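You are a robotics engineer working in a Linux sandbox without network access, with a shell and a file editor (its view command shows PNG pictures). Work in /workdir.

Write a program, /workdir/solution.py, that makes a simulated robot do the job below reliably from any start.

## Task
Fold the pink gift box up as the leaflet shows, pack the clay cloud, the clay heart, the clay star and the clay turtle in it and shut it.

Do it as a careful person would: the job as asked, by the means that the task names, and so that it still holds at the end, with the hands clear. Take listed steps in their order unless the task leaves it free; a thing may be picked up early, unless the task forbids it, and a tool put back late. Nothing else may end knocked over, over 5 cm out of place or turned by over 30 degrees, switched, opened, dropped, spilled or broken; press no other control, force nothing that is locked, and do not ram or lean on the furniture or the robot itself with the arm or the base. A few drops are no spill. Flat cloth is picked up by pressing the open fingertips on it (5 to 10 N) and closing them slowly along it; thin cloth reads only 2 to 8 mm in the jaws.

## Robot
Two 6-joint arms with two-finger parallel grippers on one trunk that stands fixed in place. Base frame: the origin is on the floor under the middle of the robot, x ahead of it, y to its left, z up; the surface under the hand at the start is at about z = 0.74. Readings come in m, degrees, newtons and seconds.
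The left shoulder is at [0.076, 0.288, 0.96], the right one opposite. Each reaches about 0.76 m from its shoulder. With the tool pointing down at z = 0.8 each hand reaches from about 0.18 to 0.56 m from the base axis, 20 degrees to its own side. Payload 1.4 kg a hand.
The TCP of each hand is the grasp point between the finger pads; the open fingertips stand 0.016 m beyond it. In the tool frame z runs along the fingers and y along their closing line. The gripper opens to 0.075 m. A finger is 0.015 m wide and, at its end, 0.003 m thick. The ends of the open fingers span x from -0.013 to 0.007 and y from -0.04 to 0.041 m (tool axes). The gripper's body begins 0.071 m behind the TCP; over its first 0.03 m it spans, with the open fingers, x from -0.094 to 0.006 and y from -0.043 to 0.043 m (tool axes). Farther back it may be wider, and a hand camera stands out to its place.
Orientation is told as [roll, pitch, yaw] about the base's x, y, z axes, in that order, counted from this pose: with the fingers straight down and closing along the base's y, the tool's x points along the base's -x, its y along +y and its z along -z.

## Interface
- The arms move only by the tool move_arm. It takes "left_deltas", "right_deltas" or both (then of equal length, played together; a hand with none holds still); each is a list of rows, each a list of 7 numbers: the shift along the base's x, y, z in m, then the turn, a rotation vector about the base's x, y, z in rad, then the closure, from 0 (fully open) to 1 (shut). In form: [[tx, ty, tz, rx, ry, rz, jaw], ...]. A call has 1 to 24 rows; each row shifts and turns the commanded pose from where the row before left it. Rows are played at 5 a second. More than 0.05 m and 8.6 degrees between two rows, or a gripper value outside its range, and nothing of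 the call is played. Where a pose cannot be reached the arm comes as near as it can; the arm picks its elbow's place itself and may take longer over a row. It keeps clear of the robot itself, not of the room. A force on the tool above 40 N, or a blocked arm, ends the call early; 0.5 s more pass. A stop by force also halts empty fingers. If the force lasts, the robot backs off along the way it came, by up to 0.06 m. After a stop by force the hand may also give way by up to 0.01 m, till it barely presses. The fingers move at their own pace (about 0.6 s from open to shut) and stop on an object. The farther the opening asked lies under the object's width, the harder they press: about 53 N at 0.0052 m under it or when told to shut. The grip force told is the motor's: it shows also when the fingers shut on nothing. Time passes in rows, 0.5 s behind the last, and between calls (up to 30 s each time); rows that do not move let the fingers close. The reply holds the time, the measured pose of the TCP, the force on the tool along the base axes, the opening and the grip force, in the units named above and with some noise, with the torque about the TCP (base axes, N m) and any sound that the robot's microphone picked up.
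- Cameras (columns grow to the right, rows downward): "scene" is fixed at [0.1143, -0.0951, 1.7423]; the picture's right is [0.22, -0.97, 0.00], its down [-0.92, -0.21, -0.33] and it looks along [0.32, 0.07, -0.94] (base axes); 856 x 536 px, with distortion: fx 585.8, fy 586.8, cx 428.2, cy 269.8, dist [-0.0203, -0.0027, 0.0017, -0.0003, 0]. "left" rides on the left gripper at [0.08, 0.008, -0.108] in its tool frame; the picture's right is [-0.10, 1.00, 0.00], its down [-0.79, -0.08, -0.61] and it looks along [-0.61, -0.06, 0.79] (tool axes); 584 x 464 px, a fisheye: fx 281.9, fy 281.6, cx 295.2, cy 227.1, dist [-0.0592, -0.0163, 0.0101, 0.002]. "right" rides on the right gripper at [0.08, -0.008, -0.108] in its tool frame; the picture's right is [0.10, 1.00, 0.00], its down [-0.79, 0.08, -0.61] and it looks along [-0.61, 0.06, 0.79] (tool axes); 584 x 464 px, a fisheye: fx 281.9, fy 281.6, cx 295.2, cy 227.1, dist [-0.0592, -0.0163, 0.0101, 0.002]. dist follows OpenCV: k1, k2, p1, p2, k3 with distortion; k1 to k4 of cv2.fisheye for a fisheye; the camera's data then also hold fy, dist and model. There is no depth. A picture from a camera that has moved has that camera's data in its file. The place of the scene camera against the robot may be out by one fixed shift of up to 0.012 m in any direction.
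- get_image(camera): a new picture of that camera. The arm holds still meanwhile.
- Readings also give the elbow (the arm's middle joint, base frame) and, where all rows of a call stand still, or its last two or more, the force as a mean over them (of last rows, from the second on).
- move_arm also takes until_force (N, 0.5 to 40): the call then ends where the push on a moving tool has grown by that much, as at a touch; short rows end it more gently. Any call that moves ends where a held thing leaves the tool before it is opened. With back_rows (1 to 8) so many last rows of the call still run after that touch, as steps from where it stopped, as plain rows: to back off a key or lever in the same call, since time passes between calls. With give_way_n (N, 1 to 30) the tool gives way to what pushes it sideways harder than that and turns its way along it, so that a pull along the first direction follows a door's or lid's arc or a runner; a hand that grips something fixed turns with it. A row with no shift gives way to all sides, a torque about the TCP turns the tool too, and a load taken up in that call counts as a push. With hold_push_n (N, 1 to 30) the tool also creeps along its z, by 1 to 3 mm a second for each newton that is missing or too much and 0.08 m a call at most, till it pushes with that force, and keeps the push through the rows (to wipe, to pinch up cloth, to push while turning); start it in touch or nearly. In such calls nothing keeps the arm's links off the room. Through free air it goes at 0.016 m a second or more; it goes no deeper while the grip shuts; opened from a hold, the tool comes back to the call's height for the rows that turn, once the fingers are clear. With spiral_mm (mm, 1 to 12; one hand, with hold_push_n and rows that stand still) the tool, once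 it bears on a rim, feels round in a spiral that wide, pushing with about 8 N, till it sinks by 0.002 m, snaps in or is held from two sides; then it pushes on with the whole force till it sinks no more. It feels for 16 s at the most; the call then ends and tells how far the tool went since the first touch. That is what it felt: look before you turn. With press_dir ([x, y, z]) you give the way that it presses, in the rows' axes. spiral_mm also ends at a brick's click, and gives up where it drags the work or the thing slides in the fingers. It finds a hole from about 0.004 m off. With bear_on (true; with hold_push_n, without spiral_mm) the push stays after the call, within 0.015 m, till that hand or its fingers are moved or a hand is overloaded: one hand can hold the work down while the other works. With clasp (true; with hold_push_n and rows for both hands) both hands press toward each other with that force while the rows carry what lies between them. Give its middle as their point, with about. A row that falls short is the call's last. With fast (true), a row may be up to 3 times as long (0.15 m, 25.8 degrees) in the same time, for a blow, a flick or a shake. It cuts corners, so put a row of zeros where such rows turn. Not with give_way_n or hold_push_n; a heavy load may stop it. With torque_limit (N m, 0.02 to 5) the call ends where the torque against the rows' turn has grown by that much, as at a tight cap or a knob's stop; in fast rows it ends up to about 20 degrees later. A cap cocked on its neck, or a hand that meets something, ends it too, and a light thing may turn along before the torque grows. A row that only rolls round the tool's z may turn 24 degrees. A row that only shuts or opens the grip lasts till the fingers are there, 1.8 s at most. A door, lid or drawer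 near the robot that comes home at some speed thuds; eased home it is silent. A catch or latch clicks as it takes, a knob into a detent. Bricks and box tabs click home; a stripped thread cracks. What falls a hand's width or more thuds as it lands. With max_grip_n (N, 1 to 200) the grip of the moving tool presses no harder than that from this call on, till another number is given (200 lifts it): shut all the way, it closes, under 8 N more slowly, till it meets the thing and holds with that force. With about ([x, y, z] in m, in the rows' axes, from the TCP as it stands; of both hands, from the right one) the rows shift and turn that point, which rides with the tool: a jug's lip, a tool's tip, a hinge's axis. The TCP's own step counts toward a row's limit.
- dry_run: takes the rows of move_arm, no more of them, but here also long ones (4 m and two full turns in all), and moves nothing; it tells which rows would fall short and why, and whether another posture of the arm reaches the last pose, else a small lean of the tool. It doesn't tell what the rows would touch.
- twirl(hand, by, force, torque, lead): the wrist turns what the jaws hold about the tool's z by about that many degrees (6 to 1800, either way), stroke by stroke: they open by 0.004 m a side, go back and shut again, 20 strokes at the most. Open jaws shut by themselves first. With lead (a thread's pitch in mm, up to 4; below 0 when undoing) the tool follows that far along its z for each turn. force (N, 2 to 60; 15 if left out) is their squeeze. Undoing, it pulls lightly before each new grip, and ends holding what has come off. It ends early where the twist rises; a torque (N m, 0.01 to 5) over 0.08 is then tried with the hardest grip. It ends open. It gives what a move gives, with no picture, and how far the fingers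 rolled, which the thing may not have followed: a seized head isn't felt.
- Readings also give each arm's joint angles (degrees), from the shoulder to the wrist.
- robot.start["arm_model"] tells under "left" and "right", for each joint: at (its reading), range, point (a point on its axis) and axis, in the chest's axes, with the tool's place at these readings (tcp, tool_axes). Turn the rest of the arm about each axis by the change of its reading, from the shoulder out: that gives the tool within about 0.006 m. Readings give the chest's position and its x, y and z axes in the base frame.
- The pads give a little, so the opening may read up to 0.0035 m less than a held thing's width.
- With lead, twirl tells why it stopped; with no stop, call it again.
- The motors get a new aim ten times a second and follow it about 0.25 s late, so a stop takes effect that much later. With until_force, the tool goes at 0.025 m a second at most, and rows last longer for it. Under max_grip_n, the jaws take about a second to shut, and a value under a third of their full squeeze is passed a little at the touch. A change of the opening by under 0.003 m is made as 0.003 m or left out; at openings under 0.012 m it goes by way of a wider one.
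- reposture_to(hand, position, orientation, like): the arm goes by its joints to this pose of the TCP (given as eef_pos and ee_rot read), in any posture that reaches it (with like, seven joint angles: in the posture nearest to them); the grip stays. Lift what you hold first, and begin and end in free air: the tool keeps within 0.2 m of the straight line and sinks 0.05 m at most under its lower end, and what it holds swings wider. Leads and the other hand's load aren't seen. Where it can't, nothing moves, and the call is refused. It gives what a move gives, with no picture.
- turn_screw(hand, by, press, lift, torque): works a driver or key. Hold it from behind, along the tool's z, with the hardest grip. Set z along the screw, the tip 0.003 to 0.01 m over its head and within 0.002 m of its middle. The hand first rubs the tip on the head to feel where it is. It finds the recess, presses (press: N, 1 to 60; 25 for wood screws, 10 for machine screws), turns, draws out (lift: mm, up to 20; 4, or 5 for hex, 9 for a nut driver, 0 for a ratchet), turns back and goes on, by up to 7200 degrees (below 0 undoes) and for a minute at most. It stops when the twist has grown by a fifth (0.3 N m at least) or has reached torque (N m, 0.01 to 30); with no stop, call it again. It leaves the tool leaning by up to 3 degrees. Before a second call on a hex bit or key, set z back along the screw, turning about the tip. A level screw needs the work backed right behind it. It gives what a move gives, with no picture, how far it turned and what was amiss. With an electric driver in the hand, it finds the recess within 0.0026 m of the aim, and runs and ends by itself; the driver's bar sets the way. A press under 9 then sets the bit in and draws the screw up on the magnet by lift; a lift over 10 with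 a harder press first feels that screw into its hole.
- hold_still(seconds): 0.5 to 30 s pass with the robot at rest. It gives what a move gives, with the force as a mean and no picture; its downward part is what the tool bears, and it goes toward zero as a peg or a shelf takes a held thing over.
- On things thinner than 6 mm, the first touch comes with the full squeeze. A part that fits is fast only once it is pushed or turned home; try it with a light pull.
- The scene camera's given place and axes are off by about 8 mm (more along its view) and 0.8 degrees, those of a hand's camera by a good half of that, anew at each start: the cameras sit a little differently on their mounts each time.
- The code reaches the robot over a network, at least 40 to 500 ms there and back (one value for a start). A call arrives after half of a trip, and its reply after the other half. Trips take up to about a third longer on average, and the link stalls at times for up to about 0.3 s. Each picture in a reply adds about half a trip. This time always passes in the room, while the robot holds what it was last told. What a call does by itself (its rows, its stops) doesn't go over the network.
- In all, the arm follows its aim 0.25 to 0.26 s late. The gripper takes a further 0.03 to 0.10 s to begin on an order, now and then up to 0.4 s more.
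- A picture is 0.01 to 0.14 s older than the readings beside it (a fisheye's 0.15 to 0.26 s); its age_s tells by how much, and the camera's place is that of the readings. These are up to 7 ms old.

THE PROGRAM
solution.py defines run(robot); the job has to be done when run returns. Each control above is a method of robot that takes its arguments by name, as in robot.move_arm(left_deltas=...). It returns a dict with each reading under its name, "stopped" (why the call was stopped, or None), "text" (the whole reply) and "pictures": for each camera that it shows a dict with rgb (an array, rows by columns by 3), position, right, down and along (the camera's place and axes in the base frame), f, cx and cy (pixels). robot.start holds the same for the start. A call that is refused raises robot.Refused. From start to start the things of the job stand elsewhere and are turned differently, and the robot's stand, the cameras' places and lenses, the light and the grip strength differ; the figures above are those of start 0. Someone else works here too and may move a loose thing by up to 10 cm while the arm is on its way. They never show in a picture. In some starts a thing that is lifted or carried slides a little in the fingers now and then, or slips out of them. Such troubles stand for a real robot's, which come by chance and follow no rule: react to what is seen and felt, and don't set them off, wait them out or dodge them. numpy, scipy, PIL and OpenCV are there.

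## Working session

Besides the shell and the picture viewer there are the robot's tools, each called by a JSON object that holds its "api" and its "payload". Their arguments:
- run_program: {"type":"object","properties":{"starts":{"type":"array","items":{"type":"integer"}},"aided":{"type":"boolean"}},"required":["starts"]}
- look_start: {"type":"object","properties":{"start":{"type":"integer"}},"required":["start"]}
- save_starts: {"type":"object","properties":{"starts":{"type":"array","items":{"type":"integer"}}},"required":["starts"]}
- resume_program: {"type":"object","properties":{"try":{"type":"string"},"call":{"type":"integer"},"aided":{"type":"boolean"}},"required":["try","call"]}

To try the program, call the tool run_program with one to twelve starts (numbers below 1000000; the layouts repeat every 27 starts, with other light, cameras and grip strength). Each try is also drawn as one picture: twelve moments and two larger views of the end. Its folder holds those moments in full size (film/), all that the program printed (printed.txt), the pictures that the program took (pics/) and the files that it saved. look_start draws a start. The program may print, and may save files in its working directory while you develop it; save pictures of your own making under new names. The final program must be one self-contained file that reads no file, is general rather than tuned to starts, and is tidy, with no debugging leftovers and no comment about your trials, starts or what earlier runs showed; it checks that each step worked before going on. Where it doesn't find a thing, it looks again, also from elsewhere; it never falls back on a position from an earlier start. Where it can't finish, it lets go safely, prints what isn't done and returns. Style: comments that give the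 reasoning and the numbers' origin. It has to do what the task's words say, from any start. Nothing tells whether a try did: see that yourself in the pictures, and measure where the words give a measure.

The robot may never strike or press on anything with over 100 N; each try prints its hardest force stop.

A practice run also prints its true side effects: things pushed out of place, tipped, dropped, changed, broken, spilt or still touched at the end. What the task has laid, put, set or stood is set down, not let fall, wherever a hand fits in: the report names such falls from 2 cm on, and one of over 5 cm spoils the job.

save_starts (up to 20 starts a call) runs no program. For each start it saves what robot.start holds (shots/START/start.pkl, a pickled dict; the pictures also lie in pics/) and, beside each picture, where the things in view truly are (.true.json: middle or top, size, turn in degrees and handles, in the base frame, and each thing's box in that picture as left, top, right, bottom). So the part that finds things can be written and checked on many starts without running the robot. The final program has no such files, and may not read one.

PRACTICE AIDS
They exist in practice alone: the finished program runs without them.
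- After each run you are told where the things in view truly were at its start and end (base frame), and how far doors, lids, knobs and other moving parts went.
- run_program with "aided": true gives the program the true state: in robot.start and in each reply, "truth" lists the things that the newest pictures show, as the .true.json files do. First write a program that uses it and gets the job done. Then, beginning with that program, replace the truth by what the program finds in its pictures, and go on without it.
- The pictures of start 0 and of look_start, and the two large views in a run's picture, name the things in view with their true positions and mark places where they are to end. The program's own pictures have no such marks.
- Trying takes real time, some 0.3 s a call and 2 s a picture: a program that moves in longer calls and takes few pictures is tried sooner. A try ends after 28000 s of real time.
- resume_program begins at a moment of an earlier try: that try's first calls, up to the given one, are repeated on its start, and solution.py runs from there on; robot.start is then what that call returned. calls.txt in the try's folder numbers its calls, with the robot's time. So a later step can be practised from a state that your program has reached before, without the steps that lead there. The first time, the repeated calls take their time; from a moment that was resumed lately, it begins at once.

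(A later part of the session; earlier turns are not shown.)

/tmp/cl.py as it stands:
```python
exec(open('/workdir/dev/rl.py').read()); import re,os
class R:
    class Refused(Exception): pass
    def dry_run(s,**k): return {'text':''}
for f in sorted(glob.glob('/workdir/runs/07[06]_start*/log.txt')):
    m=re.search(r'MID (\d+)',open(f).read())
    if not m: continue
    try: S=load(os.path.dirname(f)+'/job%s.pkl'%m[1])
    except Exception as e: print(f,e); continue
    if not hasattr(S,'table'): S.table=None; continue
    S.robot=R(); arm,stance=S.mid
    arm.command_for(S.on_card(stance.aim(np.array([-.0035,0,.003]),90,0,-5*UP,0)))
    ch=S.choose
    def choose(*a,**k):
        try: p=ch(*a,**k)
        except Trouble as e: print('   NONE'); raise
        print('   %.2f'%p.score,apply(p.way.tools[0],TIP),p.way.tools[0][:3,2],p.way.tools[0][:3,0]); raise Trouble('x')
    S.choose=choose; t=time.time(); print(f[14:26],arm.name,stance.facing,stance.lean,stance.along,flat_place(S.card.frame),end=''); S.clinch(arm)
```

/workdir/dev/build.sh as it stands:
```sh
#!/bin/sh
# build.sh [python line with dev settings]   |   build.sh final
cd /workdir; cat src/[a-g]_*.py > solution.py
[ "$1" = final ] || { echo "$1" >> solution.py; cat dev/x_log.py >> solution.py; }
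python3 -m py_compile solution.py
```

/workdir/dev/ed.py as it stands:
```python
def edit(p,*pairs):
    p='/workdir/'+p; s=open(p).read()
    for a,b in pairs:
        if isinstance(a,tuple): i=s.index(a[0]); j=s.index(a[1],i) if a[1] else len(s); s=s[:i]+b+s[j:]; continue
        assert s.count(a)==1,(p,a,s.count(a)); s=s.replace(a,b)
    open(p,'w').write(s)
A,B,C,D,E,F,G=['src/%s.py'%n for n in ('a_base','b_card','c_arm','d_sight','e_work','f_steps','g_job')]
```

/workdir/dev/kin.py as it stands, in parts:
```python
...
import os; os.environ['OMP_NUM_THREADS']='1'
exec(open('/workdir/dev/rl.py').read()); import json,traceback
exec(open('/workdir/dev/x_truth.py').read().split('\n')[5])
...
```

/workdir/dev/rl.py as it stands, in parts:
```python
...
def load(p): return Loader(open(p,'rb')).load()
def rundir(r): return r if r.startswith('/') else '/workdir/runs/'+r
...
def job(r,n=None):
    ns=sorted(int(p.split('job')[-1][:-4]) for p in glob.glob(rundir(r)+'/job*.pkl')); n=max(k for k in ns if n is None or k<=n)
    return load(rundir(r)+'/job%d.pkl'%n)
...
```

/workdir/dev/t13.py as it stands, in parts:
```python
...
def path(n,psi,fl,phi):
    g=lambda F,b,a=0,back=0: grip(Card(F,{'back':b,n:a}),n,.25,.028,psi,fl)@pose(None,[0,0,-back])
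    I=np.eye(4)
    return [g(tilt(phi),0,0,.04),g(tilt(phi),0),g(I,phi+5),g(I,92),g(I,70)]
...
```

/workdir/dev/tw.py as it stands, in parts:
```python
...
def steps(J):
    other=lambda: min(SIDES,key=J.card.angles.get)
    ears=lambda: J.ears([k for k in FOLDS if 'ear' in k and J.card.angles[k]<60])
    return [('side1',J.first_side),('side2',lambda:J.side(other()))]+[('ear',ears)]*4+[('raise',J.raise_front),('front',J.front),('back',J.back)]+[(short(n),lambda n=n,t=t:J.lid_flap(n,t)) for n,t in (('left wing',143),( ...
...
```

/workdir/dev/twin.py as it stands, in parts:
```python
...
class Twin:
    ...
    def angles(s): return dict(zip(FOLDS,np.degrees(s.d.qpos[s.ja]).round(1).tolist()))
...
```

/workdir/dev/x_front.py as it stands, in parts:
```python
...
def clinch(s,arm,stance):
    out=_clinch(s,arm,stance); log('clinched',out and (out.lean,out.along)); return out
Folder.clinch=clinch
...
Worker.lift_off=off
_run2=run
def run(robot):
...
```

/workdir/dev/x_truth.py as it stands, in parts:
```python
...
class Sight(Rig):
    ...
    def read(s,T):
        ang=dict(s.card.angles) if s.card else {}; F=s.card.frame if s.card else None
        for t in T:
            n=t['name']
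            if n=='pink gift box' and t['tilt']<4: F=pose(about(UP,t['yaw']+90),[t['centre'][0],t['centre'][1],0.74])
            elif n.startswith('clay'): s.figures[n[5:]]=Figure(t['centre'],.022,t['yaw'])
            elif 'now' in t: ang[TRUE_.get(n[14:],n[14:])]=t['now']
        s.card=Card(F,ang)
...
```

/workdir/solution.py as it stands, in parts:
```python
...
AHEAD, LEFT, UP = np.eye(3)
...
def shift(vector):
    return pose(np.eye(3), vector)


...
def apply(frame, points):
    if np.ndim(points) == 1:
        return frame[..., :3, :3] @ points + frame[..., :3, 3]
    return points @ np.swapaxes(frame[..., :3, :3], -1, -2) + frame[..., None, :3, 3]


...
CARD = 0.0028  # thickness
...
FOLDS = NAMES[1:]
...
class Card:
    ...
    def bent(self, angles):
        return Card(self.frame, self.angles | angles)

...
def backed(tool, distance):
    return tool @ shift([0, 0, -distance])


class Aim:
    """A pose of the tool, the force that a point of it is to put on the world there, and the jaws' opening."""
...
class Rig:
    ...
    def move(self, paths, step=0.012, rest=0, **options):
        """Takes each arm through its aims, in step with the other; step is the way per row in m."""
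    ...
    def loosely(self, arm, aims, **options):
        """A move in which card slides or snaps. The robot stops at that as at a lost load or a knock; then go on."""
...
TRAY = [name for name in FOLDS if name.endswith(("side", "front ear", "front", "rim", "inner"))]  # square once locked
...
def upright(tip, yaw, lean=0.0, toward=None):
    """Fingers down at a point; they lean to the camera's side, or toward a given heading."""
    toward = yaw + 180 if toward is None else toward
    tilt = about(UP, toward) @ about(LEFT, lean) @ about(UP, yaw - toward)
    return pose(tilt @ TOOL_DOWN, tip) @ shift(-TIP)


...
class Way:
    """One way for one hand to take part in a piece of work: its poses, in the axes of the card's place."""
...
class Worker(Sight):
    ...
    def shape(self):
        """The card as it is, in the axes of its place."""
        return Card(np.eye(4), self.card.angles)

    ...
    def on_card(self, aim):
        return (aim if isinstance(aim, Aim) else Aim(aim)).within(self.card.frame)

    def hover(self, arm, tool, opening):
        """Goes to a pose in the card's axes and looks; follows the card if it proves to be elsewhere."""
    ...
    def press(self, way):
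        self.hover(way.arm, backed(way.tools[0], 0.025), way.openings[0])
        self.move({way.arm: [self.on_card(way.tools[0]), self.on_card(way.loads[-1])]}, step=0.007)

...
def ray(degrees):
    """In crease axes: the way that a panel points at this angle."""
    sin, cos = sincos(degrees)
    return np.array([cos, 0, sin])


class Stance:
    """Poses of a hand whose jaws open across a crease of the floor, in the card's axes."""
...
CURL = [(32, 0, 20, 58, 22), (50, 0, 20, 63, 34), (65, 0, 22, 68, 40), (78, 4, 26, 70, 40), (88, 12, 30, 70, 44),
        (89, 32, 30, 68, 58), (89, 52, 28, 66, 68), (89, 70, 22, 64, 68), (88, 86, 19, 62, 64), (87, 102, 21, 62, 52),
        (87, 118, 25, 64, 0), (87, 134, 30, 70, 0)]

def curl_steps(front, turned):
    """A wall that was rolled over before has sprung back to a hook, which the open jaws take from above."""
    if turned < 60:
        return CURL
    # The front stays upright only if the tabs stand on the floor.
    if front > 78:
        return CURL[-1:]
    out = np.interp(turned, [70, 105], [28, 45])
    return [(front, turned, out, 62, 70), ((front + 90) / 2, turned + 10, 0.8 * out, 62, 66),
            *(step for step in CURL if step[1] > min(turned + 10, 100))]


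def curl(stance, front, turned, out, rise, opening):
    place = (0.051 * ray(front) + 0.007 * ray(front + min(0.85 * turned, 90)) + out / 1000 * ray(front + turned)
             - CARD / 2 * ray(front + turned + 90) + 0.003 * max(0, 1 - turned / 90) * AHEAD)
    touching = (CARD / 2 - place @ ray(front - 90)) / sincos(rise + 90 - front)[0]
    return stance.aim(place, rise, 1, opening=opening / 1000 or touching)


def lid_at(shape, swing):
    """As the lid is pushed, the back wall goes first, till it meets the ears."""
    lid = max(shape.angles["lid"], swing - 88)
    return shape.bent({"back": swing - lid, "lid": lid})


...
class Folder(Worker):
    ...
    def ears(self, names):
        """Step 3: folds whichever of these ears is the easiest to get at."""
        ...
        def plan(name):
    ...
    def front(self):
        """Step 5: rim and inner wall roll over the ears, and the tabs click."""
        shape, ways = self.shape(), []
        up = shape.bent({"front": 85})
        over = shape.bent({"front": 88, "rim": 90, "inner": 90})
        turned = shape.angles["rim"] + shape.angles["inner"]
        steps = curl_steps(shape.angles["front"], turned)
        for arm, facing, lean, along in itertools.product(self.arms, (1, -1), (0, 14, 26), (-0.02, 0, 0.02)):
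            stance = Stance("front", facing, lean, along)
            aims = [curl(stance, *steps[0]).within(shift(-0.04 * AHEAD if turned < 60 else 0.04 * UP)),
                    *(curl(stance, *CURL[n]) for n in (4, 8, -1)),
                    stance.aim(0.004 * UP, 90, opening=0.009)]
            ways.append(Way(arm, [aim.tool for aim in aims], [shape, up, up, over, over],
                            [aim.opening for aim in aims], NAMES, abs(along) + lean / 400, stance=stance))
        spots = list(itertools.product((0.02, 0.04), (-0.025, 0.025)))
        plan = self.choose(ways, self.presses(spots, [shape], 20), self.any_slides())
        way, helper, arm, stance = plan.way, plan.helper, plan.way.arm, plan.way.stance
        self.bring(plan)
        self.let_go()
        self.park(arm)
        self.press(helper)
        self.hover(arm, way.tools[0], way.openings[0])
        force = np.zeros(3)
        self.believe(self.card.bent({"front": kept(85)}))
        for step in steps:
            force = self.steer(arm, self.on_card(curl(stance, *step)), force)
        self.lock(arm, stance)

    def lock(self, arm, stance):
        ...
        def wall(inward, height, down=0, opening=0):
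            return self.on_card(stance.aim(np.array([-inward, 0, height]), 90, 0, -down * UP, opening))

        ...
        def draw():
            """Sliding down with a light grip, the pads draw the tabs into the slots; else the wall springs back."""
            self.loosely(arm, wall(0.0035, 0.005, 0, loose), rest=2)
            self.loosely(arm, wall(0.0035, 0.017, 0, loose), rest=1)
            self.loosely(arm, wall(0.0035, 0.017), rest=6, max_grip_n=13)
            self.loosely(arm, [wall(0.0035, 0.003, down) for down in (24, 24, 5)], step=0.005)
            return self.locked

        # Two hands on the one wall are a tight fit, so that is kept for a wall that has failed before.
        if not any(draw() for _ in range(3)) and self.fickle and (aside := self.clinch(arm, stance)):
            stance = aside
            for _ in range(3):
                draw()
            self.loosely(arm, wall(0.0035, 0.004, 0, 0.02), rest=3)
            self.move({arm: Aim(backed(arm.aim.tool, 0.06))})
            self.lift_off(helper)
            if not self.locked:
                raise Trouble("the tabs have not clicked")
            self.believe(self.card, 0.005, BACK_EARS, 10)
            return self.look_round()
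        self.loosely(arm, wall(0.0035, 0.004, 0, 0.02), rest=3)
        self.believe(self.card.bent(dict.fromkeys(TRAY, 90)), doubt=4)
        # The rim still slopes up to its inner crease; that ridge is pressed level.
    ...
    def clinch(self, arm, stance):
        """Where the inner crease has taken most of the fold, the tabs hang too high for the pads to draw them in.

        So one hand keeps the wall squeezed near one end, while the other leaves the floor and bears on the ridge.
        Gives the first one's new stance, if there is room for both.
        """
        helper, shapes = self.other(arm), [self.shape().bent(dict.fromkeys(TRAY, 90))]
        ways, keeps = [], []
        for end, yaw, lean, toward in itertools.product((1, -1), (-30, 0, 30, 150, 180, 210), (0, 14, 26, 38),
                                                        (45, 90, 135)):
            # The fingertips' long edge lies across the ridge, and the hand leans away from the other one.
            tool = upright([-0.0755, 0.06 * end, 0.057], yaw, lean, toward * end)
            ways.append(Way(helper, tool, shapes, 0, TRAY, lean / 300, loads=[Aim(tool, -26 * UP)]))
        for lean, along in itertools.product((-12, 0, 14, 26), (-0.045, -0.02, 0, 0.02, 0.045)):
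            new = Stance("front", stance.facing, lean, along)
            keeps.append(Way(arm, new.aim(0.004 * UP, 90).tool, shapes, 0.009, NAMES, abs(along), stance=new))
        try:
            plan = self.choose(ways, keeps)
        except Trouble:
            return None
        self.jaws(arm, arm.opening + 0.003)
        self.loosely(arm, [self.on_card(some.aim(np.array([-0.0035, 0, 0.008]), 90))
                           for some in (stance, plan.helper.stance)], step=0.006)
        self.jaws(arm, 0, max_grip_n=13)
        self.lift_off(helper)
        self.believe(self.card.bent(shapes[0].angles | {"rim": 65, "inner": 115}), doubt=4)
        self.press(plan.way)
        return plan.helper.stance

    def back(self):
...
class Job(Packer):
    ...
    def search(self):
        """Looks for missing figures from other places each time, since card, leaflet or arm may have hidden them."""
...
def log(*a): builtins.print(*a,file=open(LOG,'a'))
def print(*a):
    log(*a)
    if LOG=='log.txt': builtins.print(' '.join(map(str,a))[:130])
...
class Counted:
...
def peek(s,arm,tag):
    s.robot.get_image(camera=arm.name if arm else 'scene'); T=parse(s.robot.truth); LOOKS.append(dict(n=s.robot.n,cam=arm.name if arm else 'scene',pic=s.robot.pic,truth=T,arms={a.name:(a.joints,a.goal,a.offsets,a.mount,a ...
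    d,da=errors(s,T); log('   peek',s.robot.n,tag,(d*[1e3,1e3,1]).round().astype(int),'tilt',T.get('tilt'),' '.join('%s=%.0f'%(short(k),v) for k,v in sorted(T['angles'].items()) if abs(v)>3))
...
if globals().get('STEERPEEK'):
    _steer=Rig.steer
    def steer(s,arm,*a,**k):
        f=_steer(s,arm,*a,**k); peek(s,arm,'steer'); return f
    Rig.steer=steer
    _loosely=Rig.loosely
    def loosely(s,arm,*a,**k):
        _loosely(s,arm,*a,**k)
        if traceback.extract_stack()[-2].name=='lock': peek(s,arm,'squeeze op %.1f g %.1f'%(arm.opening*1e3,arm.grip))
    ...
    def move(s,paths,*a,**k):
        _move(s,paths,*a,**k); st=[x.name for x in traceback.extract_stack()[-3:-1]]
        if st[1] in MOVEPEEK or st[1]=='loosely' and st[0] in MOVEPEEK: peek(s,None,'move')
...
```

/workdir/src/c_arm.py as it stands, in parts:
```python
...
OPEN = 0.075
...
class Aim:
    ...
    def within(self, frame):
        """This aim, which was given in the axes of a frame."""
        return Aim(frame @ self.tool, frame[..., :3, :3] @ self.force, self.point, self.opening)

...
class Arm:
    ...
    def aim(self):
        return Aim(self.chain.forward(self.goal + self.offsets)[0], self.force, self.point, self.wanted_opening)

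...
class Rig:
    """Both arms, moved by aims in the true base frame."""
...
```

```bash
cd /workdir; python3 - <<'E'
import sys; sys.path.insert(0,'/workdir/dev')
from ed import *
edit(F,(("def curl_steps(front, turned):","def curl(stance"),''),
('''def lid_at(shape, swing):''','''def curl_path(stance, front, turned):
    """A wall that was rolled over before has sprung back to a hook, which the open jaws take from above."""
    if turned < 60:
        return [curl(stance, *step) for step in CURL]
    # The front stays upright only if the tabs stand on the floor.
    if front > 78:
        return [curl(stance, *CURL[-1])]
    # The outer finger stands the front up first; else the inner wall lands on the ears and pries the rim straight.
    raising = [stance.aim(0.044 * ray(angle) + CARD / 2 * ray(angle - 90), 58, -1, opening=OPEN)
               for angle in (front - 8, (front + 82) / 2, 90)]
    return raising + [curl(stance, *step[:4], 0) for step in CURL[-3:]]


def lid_at(shape, swing):'''),
('''        steps = curl_steps(shape.angles["front"], turned)
''',''),
('''            aims = [curl(stance, *steps[0]).within(shift(-0.04 * AHEAD if turned < 60 else 0.04 * UP)),
''','''            path = curl_path(stance, shape.angles["front"], turned)
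            aims = [path[0].within(shift(-0.04 * AHEAD if turned < 60 else 0.04 * UP)),
'''),
('abs(along) + lean / 400, stance=stance))','abs(along) + lean / 400, stance=stance, path=path))'),
('''        for step in steps:
            force = self.steer(arm, self.on_card(curl(stance, *step)), force)
''','''        for aim in way.path:
            force = self.steer(arm, self.on_card(aim), force)
'''))
s=open('/workdir/dev/x_front.py').read()
s=s.replace('_run2=run','''_steer=Rig.steer
def steer(s,arm,*a,**k):
    f=_steer(s,arm,*a,**k); peek(s,arm,'steer'); return f
Rig.steer=steer
_run2=run''')
open('/workdir/dev/x_front.py','w').write(s)
E
sed -n '/^class Aim/,/^class Arm/p' src/c_arm.py; grep -n "curl_steps" src/*.py
dev/build.sh "PEEK=False; STOP=lambda s,r,n: s.locked or s.failures['rolling the front over']>=2"; cat dev/x_front.py >> solution.py; python3 -m py_compile solution.py
python3 - <<'E'
exec(open('/workdir/dev/rl.py').read())
for a in curl_path(Stance('front',1,14,0),51,105): print(apply(a.tool,a.point)*1e3,round(a.opening*1e3), apply(a.tool,a.point*[1,-1,1])*1e3)
E
```

```text
class Aim:
    """A pose of the tool, the force that a point of it is to put on the world there, and the jaws' opening."""

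    def __init__(self, tool, force=(0, 0, 0), point=TIP, opening=None):
        self.tool, self.force, self.point = tool, np.array(force, float), np.array(point, float)
        self.opening = opening

    def toward(self, other, share):
        opening = None if other.opening is None else self.opening + share * (other.opening - self.opening)
        return Aim(between(self.tool, other.tool, share), self.force + share * (other.force - self.force),
                   other.point, opening)

    def within(self, frame):
        """This aim, which was given in the axes of a frame."""
        return Aim(frame @ self.tool, frame[..., :3, :3] @ self.force, self.point, self.opening)

    def pushing(self, force):
        return Aim(self.tool, force, self.point, self.opening)


class Arm:
[-114.63    0.     30.38] 75 [-51.03   0.    70.13]
[-100.33    0.     41.19] 75 [-36.73   0.    80.94]
[-82.9   0.   45.4] 75 [-19.3    0.    85.14]
[-56.25   0.    51.2 ] 32 [-84.72   0.    36.06]
[-53.93   0.    43.4 ] 34 [-84.33   0.    28.57]
[-53.62   0.    34.07] 32 [-84.03   0.    23.  ]
```

{"api": "resume_program", "payload": {"try": "082_start224", "call": 487, "aided": true}}

```text
start 224: the program ran to its end; ended at 1380 s after 219 calls; force stops 2, the hardest at 40 N; side effects: none; picture: runs/086_start224/film.png
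truly, at the start (base frame, m): pink gift box middle [0.397, 0.055, 0.741], turned -116.0 degrees; clay cloud middle [0.445, 0.261, 0.749], turned -111.0 degrees; pink gift box inside top [0.399, 0.054, 0.743], turned -116.0 degrees; clay heart middle [0.334, 0.28, 0.749], turned -35.0 degrees; clay star middle [0.606, -0.211, 0.749], turned 177.0 degrees; clay turtle middle [0.757, -0.126, 0.749], turned 41.0 degrees; pink gift box left front ear middle [0.344, 0.193, 0.741], turned to -0.0 degrees (shut 90.0, open 0.0); pink gift box left side middle [0.441, 0.147, 0.741], turned to -0.0 degrees (shut 90.0, open 0.0); pink gift box front wall middle [0.3, 0.101, 0.741], turned to -0.0 degrees (shut 90.0, open 0.0); pink gift box wall top middle [0.274, 0.113, 0.741], turned to -0.0 degrees (shut 90.0, open 0.0); pink gift box inner wall middle [0.248, 0.126, 0.741], turned to 0.0 degrees (shut 90.0, open 0.0); pink gift box left back ear middle [0.537, 0.101, 0.741], turned to 0.0 degrees (shut 90.0, open 0.0); pink gift box right front ear middle [0.256, 0.009, 0.741], turned to -0.0 degrees (shut 90.0, open 0.0); pink gift box back wall middle [0.494, 0.008, 0.741], turned to -0.0 degrees (shut 90.0, open 0.0); pink gift box right side middle [0.353, -0.037, 0.741], turned to -0.0 degrees (shut 90.0, open 0.0); pink gift box left lid wing middle [0.628, 0.046, 0.741], turned to 0.0 degrees (shut 90.0, open 0.0)
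truly, at the end (base frame, m): pink gift box middle [0.455, -0.131, 0.741], turned -132.0 degrees; clay cloud middle [0.264, 0.416, 0.749], turned -75.0 degrees; pink gift box inside top [0.457, -0.132, 0.743], turned -132.0 degrees; clay heart middle [0.334, 0.28, 0.749], turned -35.0 degrees; clay star middle [0.342, 0.409, 0.749], turned -149.0 degrees; clay turtle middle [0.288, 0.354, 0.749], turned 31.0 degrees; pink gift box right side middle [0.403, -0.19, 0.767], turned to 83.6 degrees (shut 90.0, open 0.0); pink gift box right front ear middle [0.361, -0.114, 0.77], turned to 83.0 degrees (shut 90.0, open 0.0); pink gift box right back ear middle [0.48, -0.221, 0.77], turned to 89.0 degrees (shut 90.0, open 0.0); pink gift box inner wall middle [0.39, -0.073, 0.795], turned to 72.0 degrees (shut 90.0, open 0.0); pink gift box wall top middle [0.371, -0.056, 0.786], turned to 40.0 degrees (shut 90.0, open 0.0); pink gift box front wall middle [0.383, -0.066, 0.762], turned to 52.5 degrees (shut 90.0, open 0.0); pink gift box right lid wing middle [0.553, -0.341, 0.744], turned to 1.1 degrees (shut 90.0, open 0.0); pink gift box back wall middle [0.536, -0.202, 0.743], turned to 2.3 degrees (shut 90.0, open 0.0); pink gift box left front ear middle [0.427, -0.042, 0.768], turned to 85.8 degrees (shut 90.0, open 0.0); pink gift box left back ear middle [0.547, -0.147, 0.768], turned to 88.8 degrees (shut 90.0, open 0.0)
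truly, parts that move: pink gift box left front ear turns from 90 (shut) to 0 (open) degrees: -0 at the start, -0 to 90.7 on the way, 85.8 at the end; pink gift box left side turns from 90 (shut) to 0 (open) degrees: -0 at the start, -0 to 88.4 on the way, 88 at the end; pink gift box front wall turns from 90 (shut) to 0 (open) degrees: -0 at the start, -0 to 90.5 on the way, 52.5 at the end; pink gift box wall top turns from 90 (shut) to 0 (open) degrees: -0 at the start, -0 to 69.8 on the way, 40 at the end; pink gift box inner wall turns from 90 (shut) to 0 (open) degrees: 0 at the start, 0 to 121.1 on the way, 72 at the end; pink gift box left back ear turns from 90 (shut) to 0 (open) degrees: 0 at the start, 0 to 89 on the way, 88.8 at the end; pink gift box right front ear turns from 90 (shut) to 0 (open) degrees: -0 at the start, -0 to 93.5 on the way, 83 at the end; pink gift box back wall turns from 90 (shut) to 0 (open) degrees: -0 at the start, -0 to 3.1 on the way, 2.3 at the end
Trouble in rolling the front over: the tabs have not clicked
Trouble in rolling the front over: the tabs have not clicked
DEV STOP before rolling the front over
```

```bash
cd /workdir; sed -E 's/ (back|lid|flap|lw|rw)=[-0-9]*//g' runs/086_start224/log.txt | cut -c1-170 | tail -50
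```

```text
   look 28 r ok 195/0 [-4  1  0] 
   rebase 30 left [-8.  0.  1.] [-0.1  1.   0.3]
   look 32 l ok 114/0 [-4  0  0] 
   peek 36 steer [-4  0  0] tilt 0 front=51 inner=71 lbe=89 lfe=85 ls=88 rbe=89 rfe=83 rs=83 rim=34
   peek 40 steer [-4  0  0] tilt 0 front=64 inner=71 lbe=89 lfe=86 ls=87 rbe=89 rfe=84 rs=82 rim=34
   peek 44 steer [-4  0  0] tilt 0 front=86 inner=71 lbe=89 lfe=89 ls=87 rbe=89 rfe=89 rs=82 rim=34
   peek 47 steer [-4  0  0] tilt 0 front=87 inner=75 lbe=89 lfe=89 ls=87 rbe=89 rfe=89 rs=82 rim=35
   peek 51 steer [-4  0  0] tilt 0 front=90 inner=83 lbe=89 lfe=91 ls=87 rbe=89 rfe=93 rs=83 rim=34
   peek 55 steer [-4  0  0] tilt 0 front=90 inner=96 lbe=89 lfe=91 ls=87 rbe=89 rfe=92 rs=84 rim=37
MID 55
   plan  right [  0.42  -0.13 -40.26] score 0.28 (None, 0.04) 11.4s
   look 78 r ok 121/2 [-8  0  0] inner=120-5 rim=60+5
clinched (-12, -0.045)
   peek 95 off [-8 -2 -1] tilt 0 front=53 inner=73 lbe=89 ls=88 rbe=89 rfe=83 rs=84 rim=40
Trouble in rolling the front over: the tabs have not clicked
   at 95 [('front', 3015), ('front', 2146), ('lock', 2973), ('lock', 2184)]
   rebase 102 right [5. 1. 5.] [ 0.1 -1.7  0.8]
   look 103 s ok 139/1 x7 [-2  0 -1] rfe=83+7 inner=72-15 rim=40+13
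   rebase 104 left [-6.  1.  4.] [0.  0.3 0.9]
   look 111 rls ok 551/10 x7 [-2  0  0] rfe=83+7 inner=72-14 rim=40+13
  state [  0.435  -0.118 -39.476] front=50 rim=53 inner=58 ls=88 lfe=90 lbe=90 rs=86 rfe=90 rbe=91
STEP 111 t=1183 rolling the front over
   plan  left [  0.43  -0.14 -39.48] score 0.56 (None, 0.08) 56.0s
   look 115 l ok 146/12 [-2  0 -1] inner=72-13 rim=40+13 rfe=83+7
   look 128 r ok 196/1 [-3  1  0] rfe=83+7 inner=72-11 rim=40+12
   look 132 l ok 102/6 [-4  1  0] inner=72-10 rim=40+11 rfe=83+7
   peek 136 steer [-4  1  0] tilt 0 front=52 inner=72 lbe=89 lfe=86 ls=88 rbe=89 rfe=83 rs=83 rim=40
   peek 140 steer [-4  1  0] tilt 0 front=62 inner=70 lbe=89 lfe=87 ls=87 rbe=89 rfe=84 rs=83 rim=39
   peek 144 steer [-4  1  0] tilt 0 front=82 inner=69 lbe=89 lfe=89 ls=87 rbe=89 rfe=88 rs=83 rim=38
   peek 147 steer [-4  1  0] tilt 0 front=84 inner=71 lbe=89 lfe=89 ls=87 rbe=89 rfe=89 rs=83 rim=39
   peek 151 steer [-4  1  0] tilt 0 front=90 inner=77 lbe=89 lfe=90 ls=87 rbe=89 rfe=93 rs=83 rim=40
   peek 155 steer [-4  1  0] tilt 0 front=90 inner=92 lbe=89 lfe=90 ls=87 rbe=89 rfe=92 rs=84 rim=41
MID 155
   !! 156 {'stopped': 'stopped in row 5 (left hand): the held thing left the tool; the commanded pose is now the measured one'}
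   !! 167 {'stopped': 'stopped in row 6 (left hand): the force on the tool passed its limit at 40 N (the readings are from after the stop); the commanded pose is now the 
   !! 172 {'stopped': 'stopped in row 5 (left hand): the force on the tool passed its limit at 40 N (the readings are from after the stop); the commanded pose is now the 
   plan  right [  0.43  -0.14 -39.34] score 0.26 (None, 0.04) 12.9s
   rebase 179 right [-3. -4. -6.] [-0.4  1.3  0.4]
   look 181 r ok 31/2 [-7 -2  0] rim=60+5
clinched (-12, -0.045)
   peek 198 off [-10   1   1] tilt 0 front=63 inner=74 lbe=89 ls=88 rbe=89 rfe=86 rs=86 rim=40
Trouble in rolling the front over: the tabs have not clicked
   at 198 [('front', 3015), ('front', 2146), ('lock', 2973), ('lock', 2184)]
   rebase 202 left [-2.  2. -7.] [0.5 0.9 0.1]
   look 206 s ok 131/1 x7 [-2  1  0] rs=84+5 rfe=83+6 inner=72-15 rim=40+13
   look 214 rls ok 528/4 x7 [-1  0  0] rfe=83+6 inner=72-13 rim=40+13
  state [  0.454  -0.131 -41.95 ] front=49 rim=53 inner=59 ls=88 lfe=90 lbe=90 rs=83 rfe=89 rbe=91
STEP 214 t=1374 rolling the front over
DEV STOP before rolling the front over
   at 214 [('work', 2771), ('next2', 2978), ('next_step', 2940)]
```

```bash
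cd /workdir; python3 - <<'E'
import sys; sys.path.insert(0,'/workdir/dev')
from ed import *
edit(F,(("        if not any(draw() for _ in range(3)) and self.fickle","            self.loosely(arm, wall(0.0035, 0.004, 0, 0.02), rest=3)\n            self.move({arm: Aim(backed"),
'''        if not any(draw() for _ in range(3)) and self.fickle and (plan := self.clinch(arm, stance)):
            stance = plan.helper.stance
            for inward in (0, 0.004, -0.004):
                if not self.locked:
                    aim = self.on_card(plan.way.loads[0].within(shift(inward * AHEAD)))
                    self.move({helper: [Aim(helper.aim.tool), Aim(shift(0.015 * UP) @ aim.tool)]})
                    self.settle(helper)
                    self.loosely(helper, [Aim(aim.tool), aim], step=0.005)
                draw()
'''),
('''        So one hand keeps the wall squeezed near one end, while the other leaves the floor and bears on the ridge.
        Gives the first one's new stance, if there is room for both.
''','''        So one hand is to keep the wall squeezed near one end, while the other leaves the floor to bear on the ridge.
        Brings both there and gives their plan, if there is room for them.
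'''),
(('''            # The fingertips' long edge lies across the ridge''','''        for lean, along in itertools.product((-12, 0, 14, 26)'''),
'''            # The hand leans away from the other one. The fingertips' long edge lies across the ridge, and must not
            # slope down to the wall's outer corner, which would take all of the load.
            tool = upright([-0.0735, 0.06 * end, 0.057], yaw, lean, toward * end)
            if tool[2, 0] / tool[0, 0] < 0.1:
                ways.append(Way(helper, tool, shapes, 0, TRAY, lean / 300, loads=[Aim(tool, -26 * UP)]))
'''),
('''        self.press(plan.way)
        return plan.helper.stance
''','''        self.hover(helper, backed(plan.way.tools[0], 0.025), 0)
        return plan
'''))
s=open('/workdir/dev/x_front.py').read()
s=s.replace("out and (out.lean,out.along)","out and (out.helper.stance.lean,out.helper.stance.along,out.way.tools[0][:3,0],out.way.tools[0][:3,2])")
s=s.replace("Rig.steer=steer\n","""_settle=Rig.settle
def settle(s,arm,*a):
    _settle(s,arm,*a)
    if traceback.extract_stack()[-2].name=='lock': peek(s,arm,'settle')
Rig.settle=settle
""")
open('/workdir/dev/x_front.py','w').write(s)
E
sed -i 's/^    S.choose=choose.*/    S.choose=choose; S.fickle=0; print(f[14:26],arm.name,end=""); S.clinch(arm,stance)/; s/07\[06\]/076/' /tmp/cl.py; python3 /tmp/cl.py
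dev/build.sh "PEEK=False; STOP=lambda s,r,n: s.locked or s.failures['rolling the front over']>=1"; cat dev/x_front.py >> solution.py; python3 -m py_compile solution.py
```

```text
076_start112 left   0.07 [-0.07  0.06  0.06] [ 0.  0. -1.] [-0.87 -0.5   0.  ]
076_start129 right   NONE
076_start135 right   NONE
076_start138 right   -0.09 [-0.07  0.06  0.06] [-0.   -0.24 -0.97] [ 1. -0.  0.]
076_start139 left   0.20 [-0.07 -0.06  0.06] [-0.44  0.44 -0.79] [-0.89 -0.11  0.44]
076_start140 left   -0.04 [-0.07 -0.06  0.06] [-0.17  0.17 -0.97] [-0.99 -0.01  0.17]
076_start143 left   0.15 [-0.07  0.06  0.06] [ 0.  0. -1.] [-0.87 -0.5   0.  ]
076_start150 left   0.76 [-0.07 -0.06  0.06] [-0.    0.24 -0.97] [-1. -0.  0.]
076_start154 left   -0.08 [-0.07 -0.06  0.06] [-0.17  0.17 -0.97] [-0.99 -0.01  0.17]
076_start156 right   NONE
076_start166 left   0.20 [-0.07 -0.06  0.06] [-0.44  0.44 -0.79] [-0.89 -0.11  0.44]
076_start183 right   NONE
```

{"api": "resume_program", "payload": {"try": "082_start224", "call": 487, "aided": true}}

```text
start 224: the program ran to its end; ended at 1202 s after 107 calls; force stops 0; side effects: none; picture: runs/087_start224/film.png
truly, at the start (base frame, m): pink gift box middle [0.397, 0.055, 0.741], turned -116.0 degrees; clay cloud middle [0.445, 0.261, 0.749], turned -111.0 degrees; pink gift box inside top [0.399, 0.054, 0.743], turned -116.0 degrees; clay heart middle [0.334, 0.28, 0.749], turned -35.0 degrees; clay star middle [0.606, -0.211, 0.749], turned 177.0 degrees; clay turtle middle [0.757, -0.126, 0.749], turned 41.0 degrees; pink gift box left front ear middle [0.344, 0.193, 0.741], turned to -0.0 degrees (shut 90.0, open 0.0); pink gift box left side middle [0.441, 0.147, 0.741], turned to -0.0 degrees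 (shut 90.0, open 0.0); pink gift box front wall middle [0.3, 0.101, 0.741], turned to -0.0 degrees (shut 90.0, open 0.0); pink gift box wall top middle [0.274, 0.113, 0.741], turned to -0.0 degrees (shut 90.0, open 0.0); pink gift box inner wall middle [0.248, 0.126, 0.741], turned to 0.0 degrees (shut 90.0, open 0.0); pink gift box left back ear middle [0.537, 0.101, 0.741], turned to 0.0 degrees (shut 90.0, open 0.0); pink gift box right front ear middle [0.256, 0.009, 0.741], turned to -0.0 degrees (shut 90.0, open 0.0); pink gift box back wall middle [0.494, 0.008, 0.741], turned to -0.0 degrees (shut 90.0, open 0.0); pink gift box right side middle [0.353, -0.037, 0.741], turned to -0.0 degrees (shut 90.0, open 0.0); pink gift box left lid wing middle [0.628, 0.046, 0.741], turned to 0.0 degrees (shut 90.0, open 0.0)
truly, at the end (base frame, m): pink gift box middle [0.443, -0.112, 0.741], turned -131.0 degrees; clay cloud middle [0.264, 0.416, 0.749], turned -75.0 degrees; pink gift box inside top [0.444, -0.113, 0.743], turned -131.0 degrees; clay heart middle [0.334, 0.28, 0.749], turned -35.0 degrees; clay star middle [0.342, 0.409, 0.749], turned -149.0 degrees; clay turtle middle [0.288, 0.354, 0.749], turned 31.0 degrees; pink gift box right side middle [0.393, -0.171, 0.767], turned to 89.3 degrees (shut 90.0, open 0.0); pink gift box right back ear middle [0.471, -0.2, 0.767], turned to 89.0 degrees (shut 90.0, open 0.0); pink gift box wall top middle [0.383, -0.061, 0.793], turned to 89.7 degrees (shut 90.0, open 0.0); pink gift box inner wall middle [0.386, -0.064, 0.767], turned to 89.5 degrees (shut 90.0, open 0.0); pink gift box front wall middle [0.38, -0.059, 0.767], turned to 89.4 degrees (shut 90.0, open 0.0); pink gift box right lid wing middle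 [0.544, -0.32, 0.745], turned to 1.1 degrees (shut 90.0, open 0.0); pink gift box back wall middle [0.524, -0.182, 0.743], turned to 2.3 degrees (shut 90.0, open 0.0); pink gift box left back ear middle [0.534, -0.127, 0.767], turned to 88.9 degrees (shut 90.0, open 0.0); pink gift box left side middle [0.493, -0.054, 0.767], turned to 89.3 degrees (shut 90.0, open 0.0); pink gift box lid middle [0.601, -0.249, 0.744], turned to -1.7 degrees (shut 90.0, open 0.0)
truly, parts that move: pink gift box left front ear turns from 90 (shut) to 0 (open) degrees: -0 at the start, -0 to 91 on the way, 90 at the end; pink gift box left side turns from 90 (shut) to 0 (open) degrees: -0 at the start, -0 to 89.3 on the way, 89.3 at the end; pink gift box front wall turns from 90 (shut) to 0 (open) degrees: -0 at the start, -0 to 90.5 on the way, 89.4 at the end; pink gift box wall top turns from 90 (shut) to 0 (open) degrees: -0 at the start, -0 to 91 on the way, 89.7 at the end; pink gift box inner wall turns from 90 (shut) to 0 (open) degrees: 0 at the start, 0 to 121.1 on the way, 89.5 at the end; pink gift box left back ear turns from 90 (shut) to 0 (open) degrees: 0 at the start, 0 to 89 on the way, 88.9 at the end; pink gift box right front ear turns from 90 (shut) to 0 (open) degrees: -0 at the start, -0 to 93.3 on the way, 89.6 at the end; pink gift box back wall turns from 90 (shut) to 0 (open) degrees: -0 at the start, -0 to 3.1 on the way, 2.3 at the end
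DEV STOP before raising the back
```

```bash
cd /workdir; sed -E 's/ (back|lid|flap|lw|rw)=[-0-9]*//g' runs/087_start224/log.txt | cut -c1-170 | tail -28
```

```text
STEP 0 t=0 finding the things
{'angles': {'right side': 83.5, 'right back ear': 89.1, 'inner': 71.3, 'right front ear': 82.9, 'left back ear': 89.0, 'back': 3.1, 'rim': 33.8, 'front': 51.1, 'left side
   look 3 s ok 158/5 [-3 -1  0] 
   rebase 7 left [-7.  2.  1.] [0.2 0.7 0.8]
   look 11 rls ok 572/6 [-2 -1  0] 
  state [  0.488  -0.049 -40.202] front=51 rim=33 inner=72 ls=88 lfe=85 lbe=90 rs=83 rfe=82 rbe=92
STEP 11 t=1018 rolling the front over
   plan  left [  0.43  -0.13 -40.2 ] score 0.56 (None, 0.08) 53.0s
   rebase 13 left [-8.  1.  2.] [0.5 0.5 0.6]
   look 15 l ok 117/14 x2 [-5 -3 -1] 
   look 28 r ok 198/0 [-4  0  0] 
   look 32 l ok 110/0 [-4 -1  0] 
MID 48
   !! 57 {'stopped': 'stopped in row 3 (left hand): the held thing left the tool; the commanded pose is now the measured one'}
   plan  right [  0.43  -0.12 -40.14] score 0.34 (None, 0.04) 7.9s
   look 72 r ok 36/3 x2 [-5 -1  0] inner=120-5 rim=60+5
clinched (-12, -0.045, array([-0.949, -0.051,  0.31 ]), array([-0.31 ,  0.31 , -0.899]))
   peek 74 settle [-5 -1  0] tilt 0 front=90 inner=120 lbe=89 ls=88 rbe=89 rfe=90 rs=88 rim=60
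   !! 76 {'heard': 'click, click'}
   HEARD 76 click, click []
   peek 91 off [-6 -2  1] tilt 0 front=89 inner=90 lbe=89 ls=89 rbe=89 rfe=90 rs=89 rim=90
   look 94 s ok 116/3 [-3 -1  0] 
   look 102 rls ok 502/14 [-3 -1  0] 
  state [  0.44   -0.113 -40.91 ] front=90 rim=90 inner=90 ls=90 lfe=90 lbe=91 rs=90 rfe=90 rbe=91
STEP 102 t=1200 raising the back
DEV STOP before raising the back
   at 102 [('work', 2778), ('next2', 2985), ('next_step', 2947)]
```

```bash
cd /workdir; dev/build.sh final; diff old/solution_082.py solution.py; awk 'length>120{print FILENAME": "FNR}' solution.py; grep -n "open(\|pickle\|truth\|/workdir\|runs/" solution.py; cp solution.py old/solution_088.py; cp -r src /tmp/src_088; python3 - <<'E'
exec(open('/workdir/dev/rl.py').read())
# planner check: a back ear that stands far out
class R:
    class Refused(Exception): pass
    def dry_run(s,**k): return {'text':''}
import re
for r in ('076_start129','076_start143'):
    n=int(re.search(r'STEP (\d+) t=\d+ folding 1 ears',open(rundir(r)+'/log.txt').read())[1]); S=job(r,n); S.robot=R(); S.fickle=0
    S.card=S.card.bent({k:88 for k in FOLDS if k.endswith('ear')}|{'left back ear':-41})
    S.crease=lambda plan:print(r,plan.way.name,plan.way.arm.name,plan.way.ushered,round(plan.score,2))
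    S.ears(['left back ear'])
E
```

```text
620c620,621
<     def note(self, reply):
---
>     def listen(self, reply):
>         """A sound may be told in the reply to any call."""
621a623,626
>         return reply
> 
>     def note(self, reply):
>         self.listen(reply)
691c696
< RESTS |= {(name,): [-8, 15, 40, 65, 88] for name in FOLDS if name not in sum(RESTS, ())}
---
> RESTS |= {(name,): [-40] * name.endswith("ear") + [-8, 15, 40, 65, 88] for name in FOLDS if name not in sum(RESTS, ())}
1045c1050
<             picture = self.robot.get_image(camera=name)["pictures"][name]
---
>             picture = self.listen(self.robot.get_image(camera=name))["pictures"][name]
1404c1409
<             text = self.robot.dry_run(**rows)["text"]
---
>             text = self.listen(self.robot.dry_run(**rows))["text"]
1791,1802d1795
< def curl_steps(front, turned):
<     """A wall that was rolled over before has sprung back to a hook, which the open jaws take from above."""
<     if turned < 60:
<         return CURL
<     # The front stays upright only if the tabs stand on the floor.
<     if front > 78:
<         return CURL[-1:]
<     out = np.interp(turned, [70, 105], [28, 45])
<     return [(front, turned, out, 62, 70), ((front + 90) / 2, turned + 10, 0.8 * out, 62, 66),
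<             *(step for step in CURL if step[1] > min(turned + 10, 100))]
< 
< 
1809a1803,1815
> def curl_path(stance, front, turned):
>     """A wall that was rolled over before has sprung back to a hook, which the open jaws take from above."""
>     if turned < 60:
>         return [curl(stance, *step) for step in CURL]
>     # The front stays upright only if the tabs stand on the floor.
>     if front > 78:
>         return [curl(stance, *CURL[-1])]
>     # The outer finger stands the front up first; else the inner wall lands on the ears and pries the rim straight.
>     raising = [stance.aim(0.044 * ray(angle) + CARD / 2 * ray(angle - 90), 58, -1, opening=OPEN)
>                for angle in (front - 8, (front + 82) / 2, 90)]
>     return raising + [curl(stance, *step[:4], 0) for step in CURL[-3:]]
> 
> 
2085c2091,2092
<             side, ushered = PANELS[name].parent, name in BACK_EARS and now < 12
---
>             # The ushering finger would pass beyond the end of an ear that stands far out.
>             side, ushered = PANELS[name].parent, name in BACK_EARS and -30 < now < 12
2119d2125
<         steps = curl_steps(shape.angles["front"], turned)
2122c2128,2129
<             aims = [curl(stance, *steps[0]).within(shift(-0.04 * AHEAD if turned < 60 else 0.04 * UP)),
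---
>             path = curl_path(stance, shape.angles["front"], turned)
>             aims = [path[0].within(shift(-0.04 * AHEAD if turned < 60 else 0.04 * UP)),
2126c2133
<                             [aim.opening for aim in aims], NAMES, abs(along) + lean / 400, stance=stance))
---
>                             [aim.opening for aim in aims], NAMES, abs(along) + lean / 400, stance=stance, path=path))
2137,2138c2144,2145
<         for step in steps:
<             force = self.steer(arm, self.on_card(curl(stance, *step)), force)
---
>         for aim in way.path:
>             force = self.steer(arm, self.on_card(aim), force)
2158,2160c2165,2168
<         # Sliding down with a light grip, the pads draw the tabs into the slots; without that the wall springs back.
<         loose = arm.opening + 0.003
<         for _ in range(3):
---
>         loose, helper = arm.opening + 0.003, self.other(arm)
> 
>         def draw():
>             """Sliding down with a light grip, the pads draw the tabs into the slots; else the wall springs back."""
2165,2166c2173,2191
<             if self.locked:
<                 break
---
>             return self.locked
> 
>         # Two hands on the one wall are a tight fit, so that is kept for a wall that has failed before.
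>         if not any(draw() for _ in range(3)) and self.fickle and (plan := self.clinch(arm, stance)):
>             stance = plan.helper.stance
>             for inward in (0, 0.004, -0.004):
>                 if not self.locked:
>                     aim = self.on_card(plan.way.loads[0].within(shift(inward * AHEAD)))
>                     self.move({helper: [Aim(helper.aim.tool), Aim(shift(0.015 * UP) @ aim.tool)]})
>                     self.settle(helper)
>                     self.loosely(helper, [Aim(aim.tool), aim], step=0.005)
>                 draw()
>             self.loosely(arm, wall(0.0035, 0.004, 0, 0.02), rest=3)
>             self.move({arm: Aim(backed(arm.aim.tool, 0.06))})
>             self.lift_off(helper)
>             if not self.locked:
>                 raise Trouble("the tabs have not clicked")
>             self.believe(self.card, 0.005, BACK_EARS, 10)
>             return self.look_round()
2184d2208
<         helper = self.other(arm)
2189a2214,2244
> 
>     def clinch(self, arm, stance):
>         """Where the inner crease has taken most of the fold, the tabs hang too high for the pads to draw them in.
> 
>         So one hand is to keep the wall squeezed near one end, while the other leaves the floor to bear on the ridge.
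>         Brings both there and gives their plan, if there is room for them.
>         """
>         helper, shapes = self.other(arm), [self.shape().bent(dict.fromkeys(TRAY, 90))]
>         ways, keeps = [], []
>         for end, yaw, lean, toward in itertools.product((1, -1), (-30, 0, 30, 150, 180, 210), (0, 14, 26, 38),
>                                                         (45, 90, 135)):
>             # The hand leans away from the other one. The fingertips' long edge lies across the ridge, and must not
>             # slope down to the wall's outer corner, which would take all of the load.
>             tool = upright([-0.0735, 0.06 * end, 0.057], yaw, lean, toward * end)
>             if tool[2, 0] / tool[0, 0] < 0.1:
>                 ways.append(Way(helper, tool, shapes, 0, TRAY, lean / 300, loads=[Aim(tool, -26 * UP)]))
>         for lean, along in itertools.product((-12, 0, 14, 26), (-0.045, -0.02, 0, 0.02, 0.045)):
>             new = Stance("front", stance.facing, lean, along)
>             keeps.append(Way(arm, new.aim(0.004 * UP, 90).tool, shapes, 0.009, NAMES, abs(along), stance=new))
>         try:
>             plan = self.choose(ways, keeps)
>         except Trouble:
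>             return None
>         self.jaws(arm, arm.opening + 0.003)
>         self.loosely(arm, [self.on_card(some.aim(np.array([-0.0035, 0, 0.008]), 90))
>                            for some in (stance, plan.helper.stance)], step=0.006)
>         self.jaws(arm, 0, max_grip_n=13)
>         self.lift_off(helper)
>         self.believe(self.card.bent(shapes[0].angles | {"rim": 65, "inner": 115}), doubt=4)
>         self.hover(helper, backed(plan.way.tools[0], 0.025), 0)
>         return plan
076_start129 left back ear right False 0.5
076_start143 left back ear left False 0.44
```

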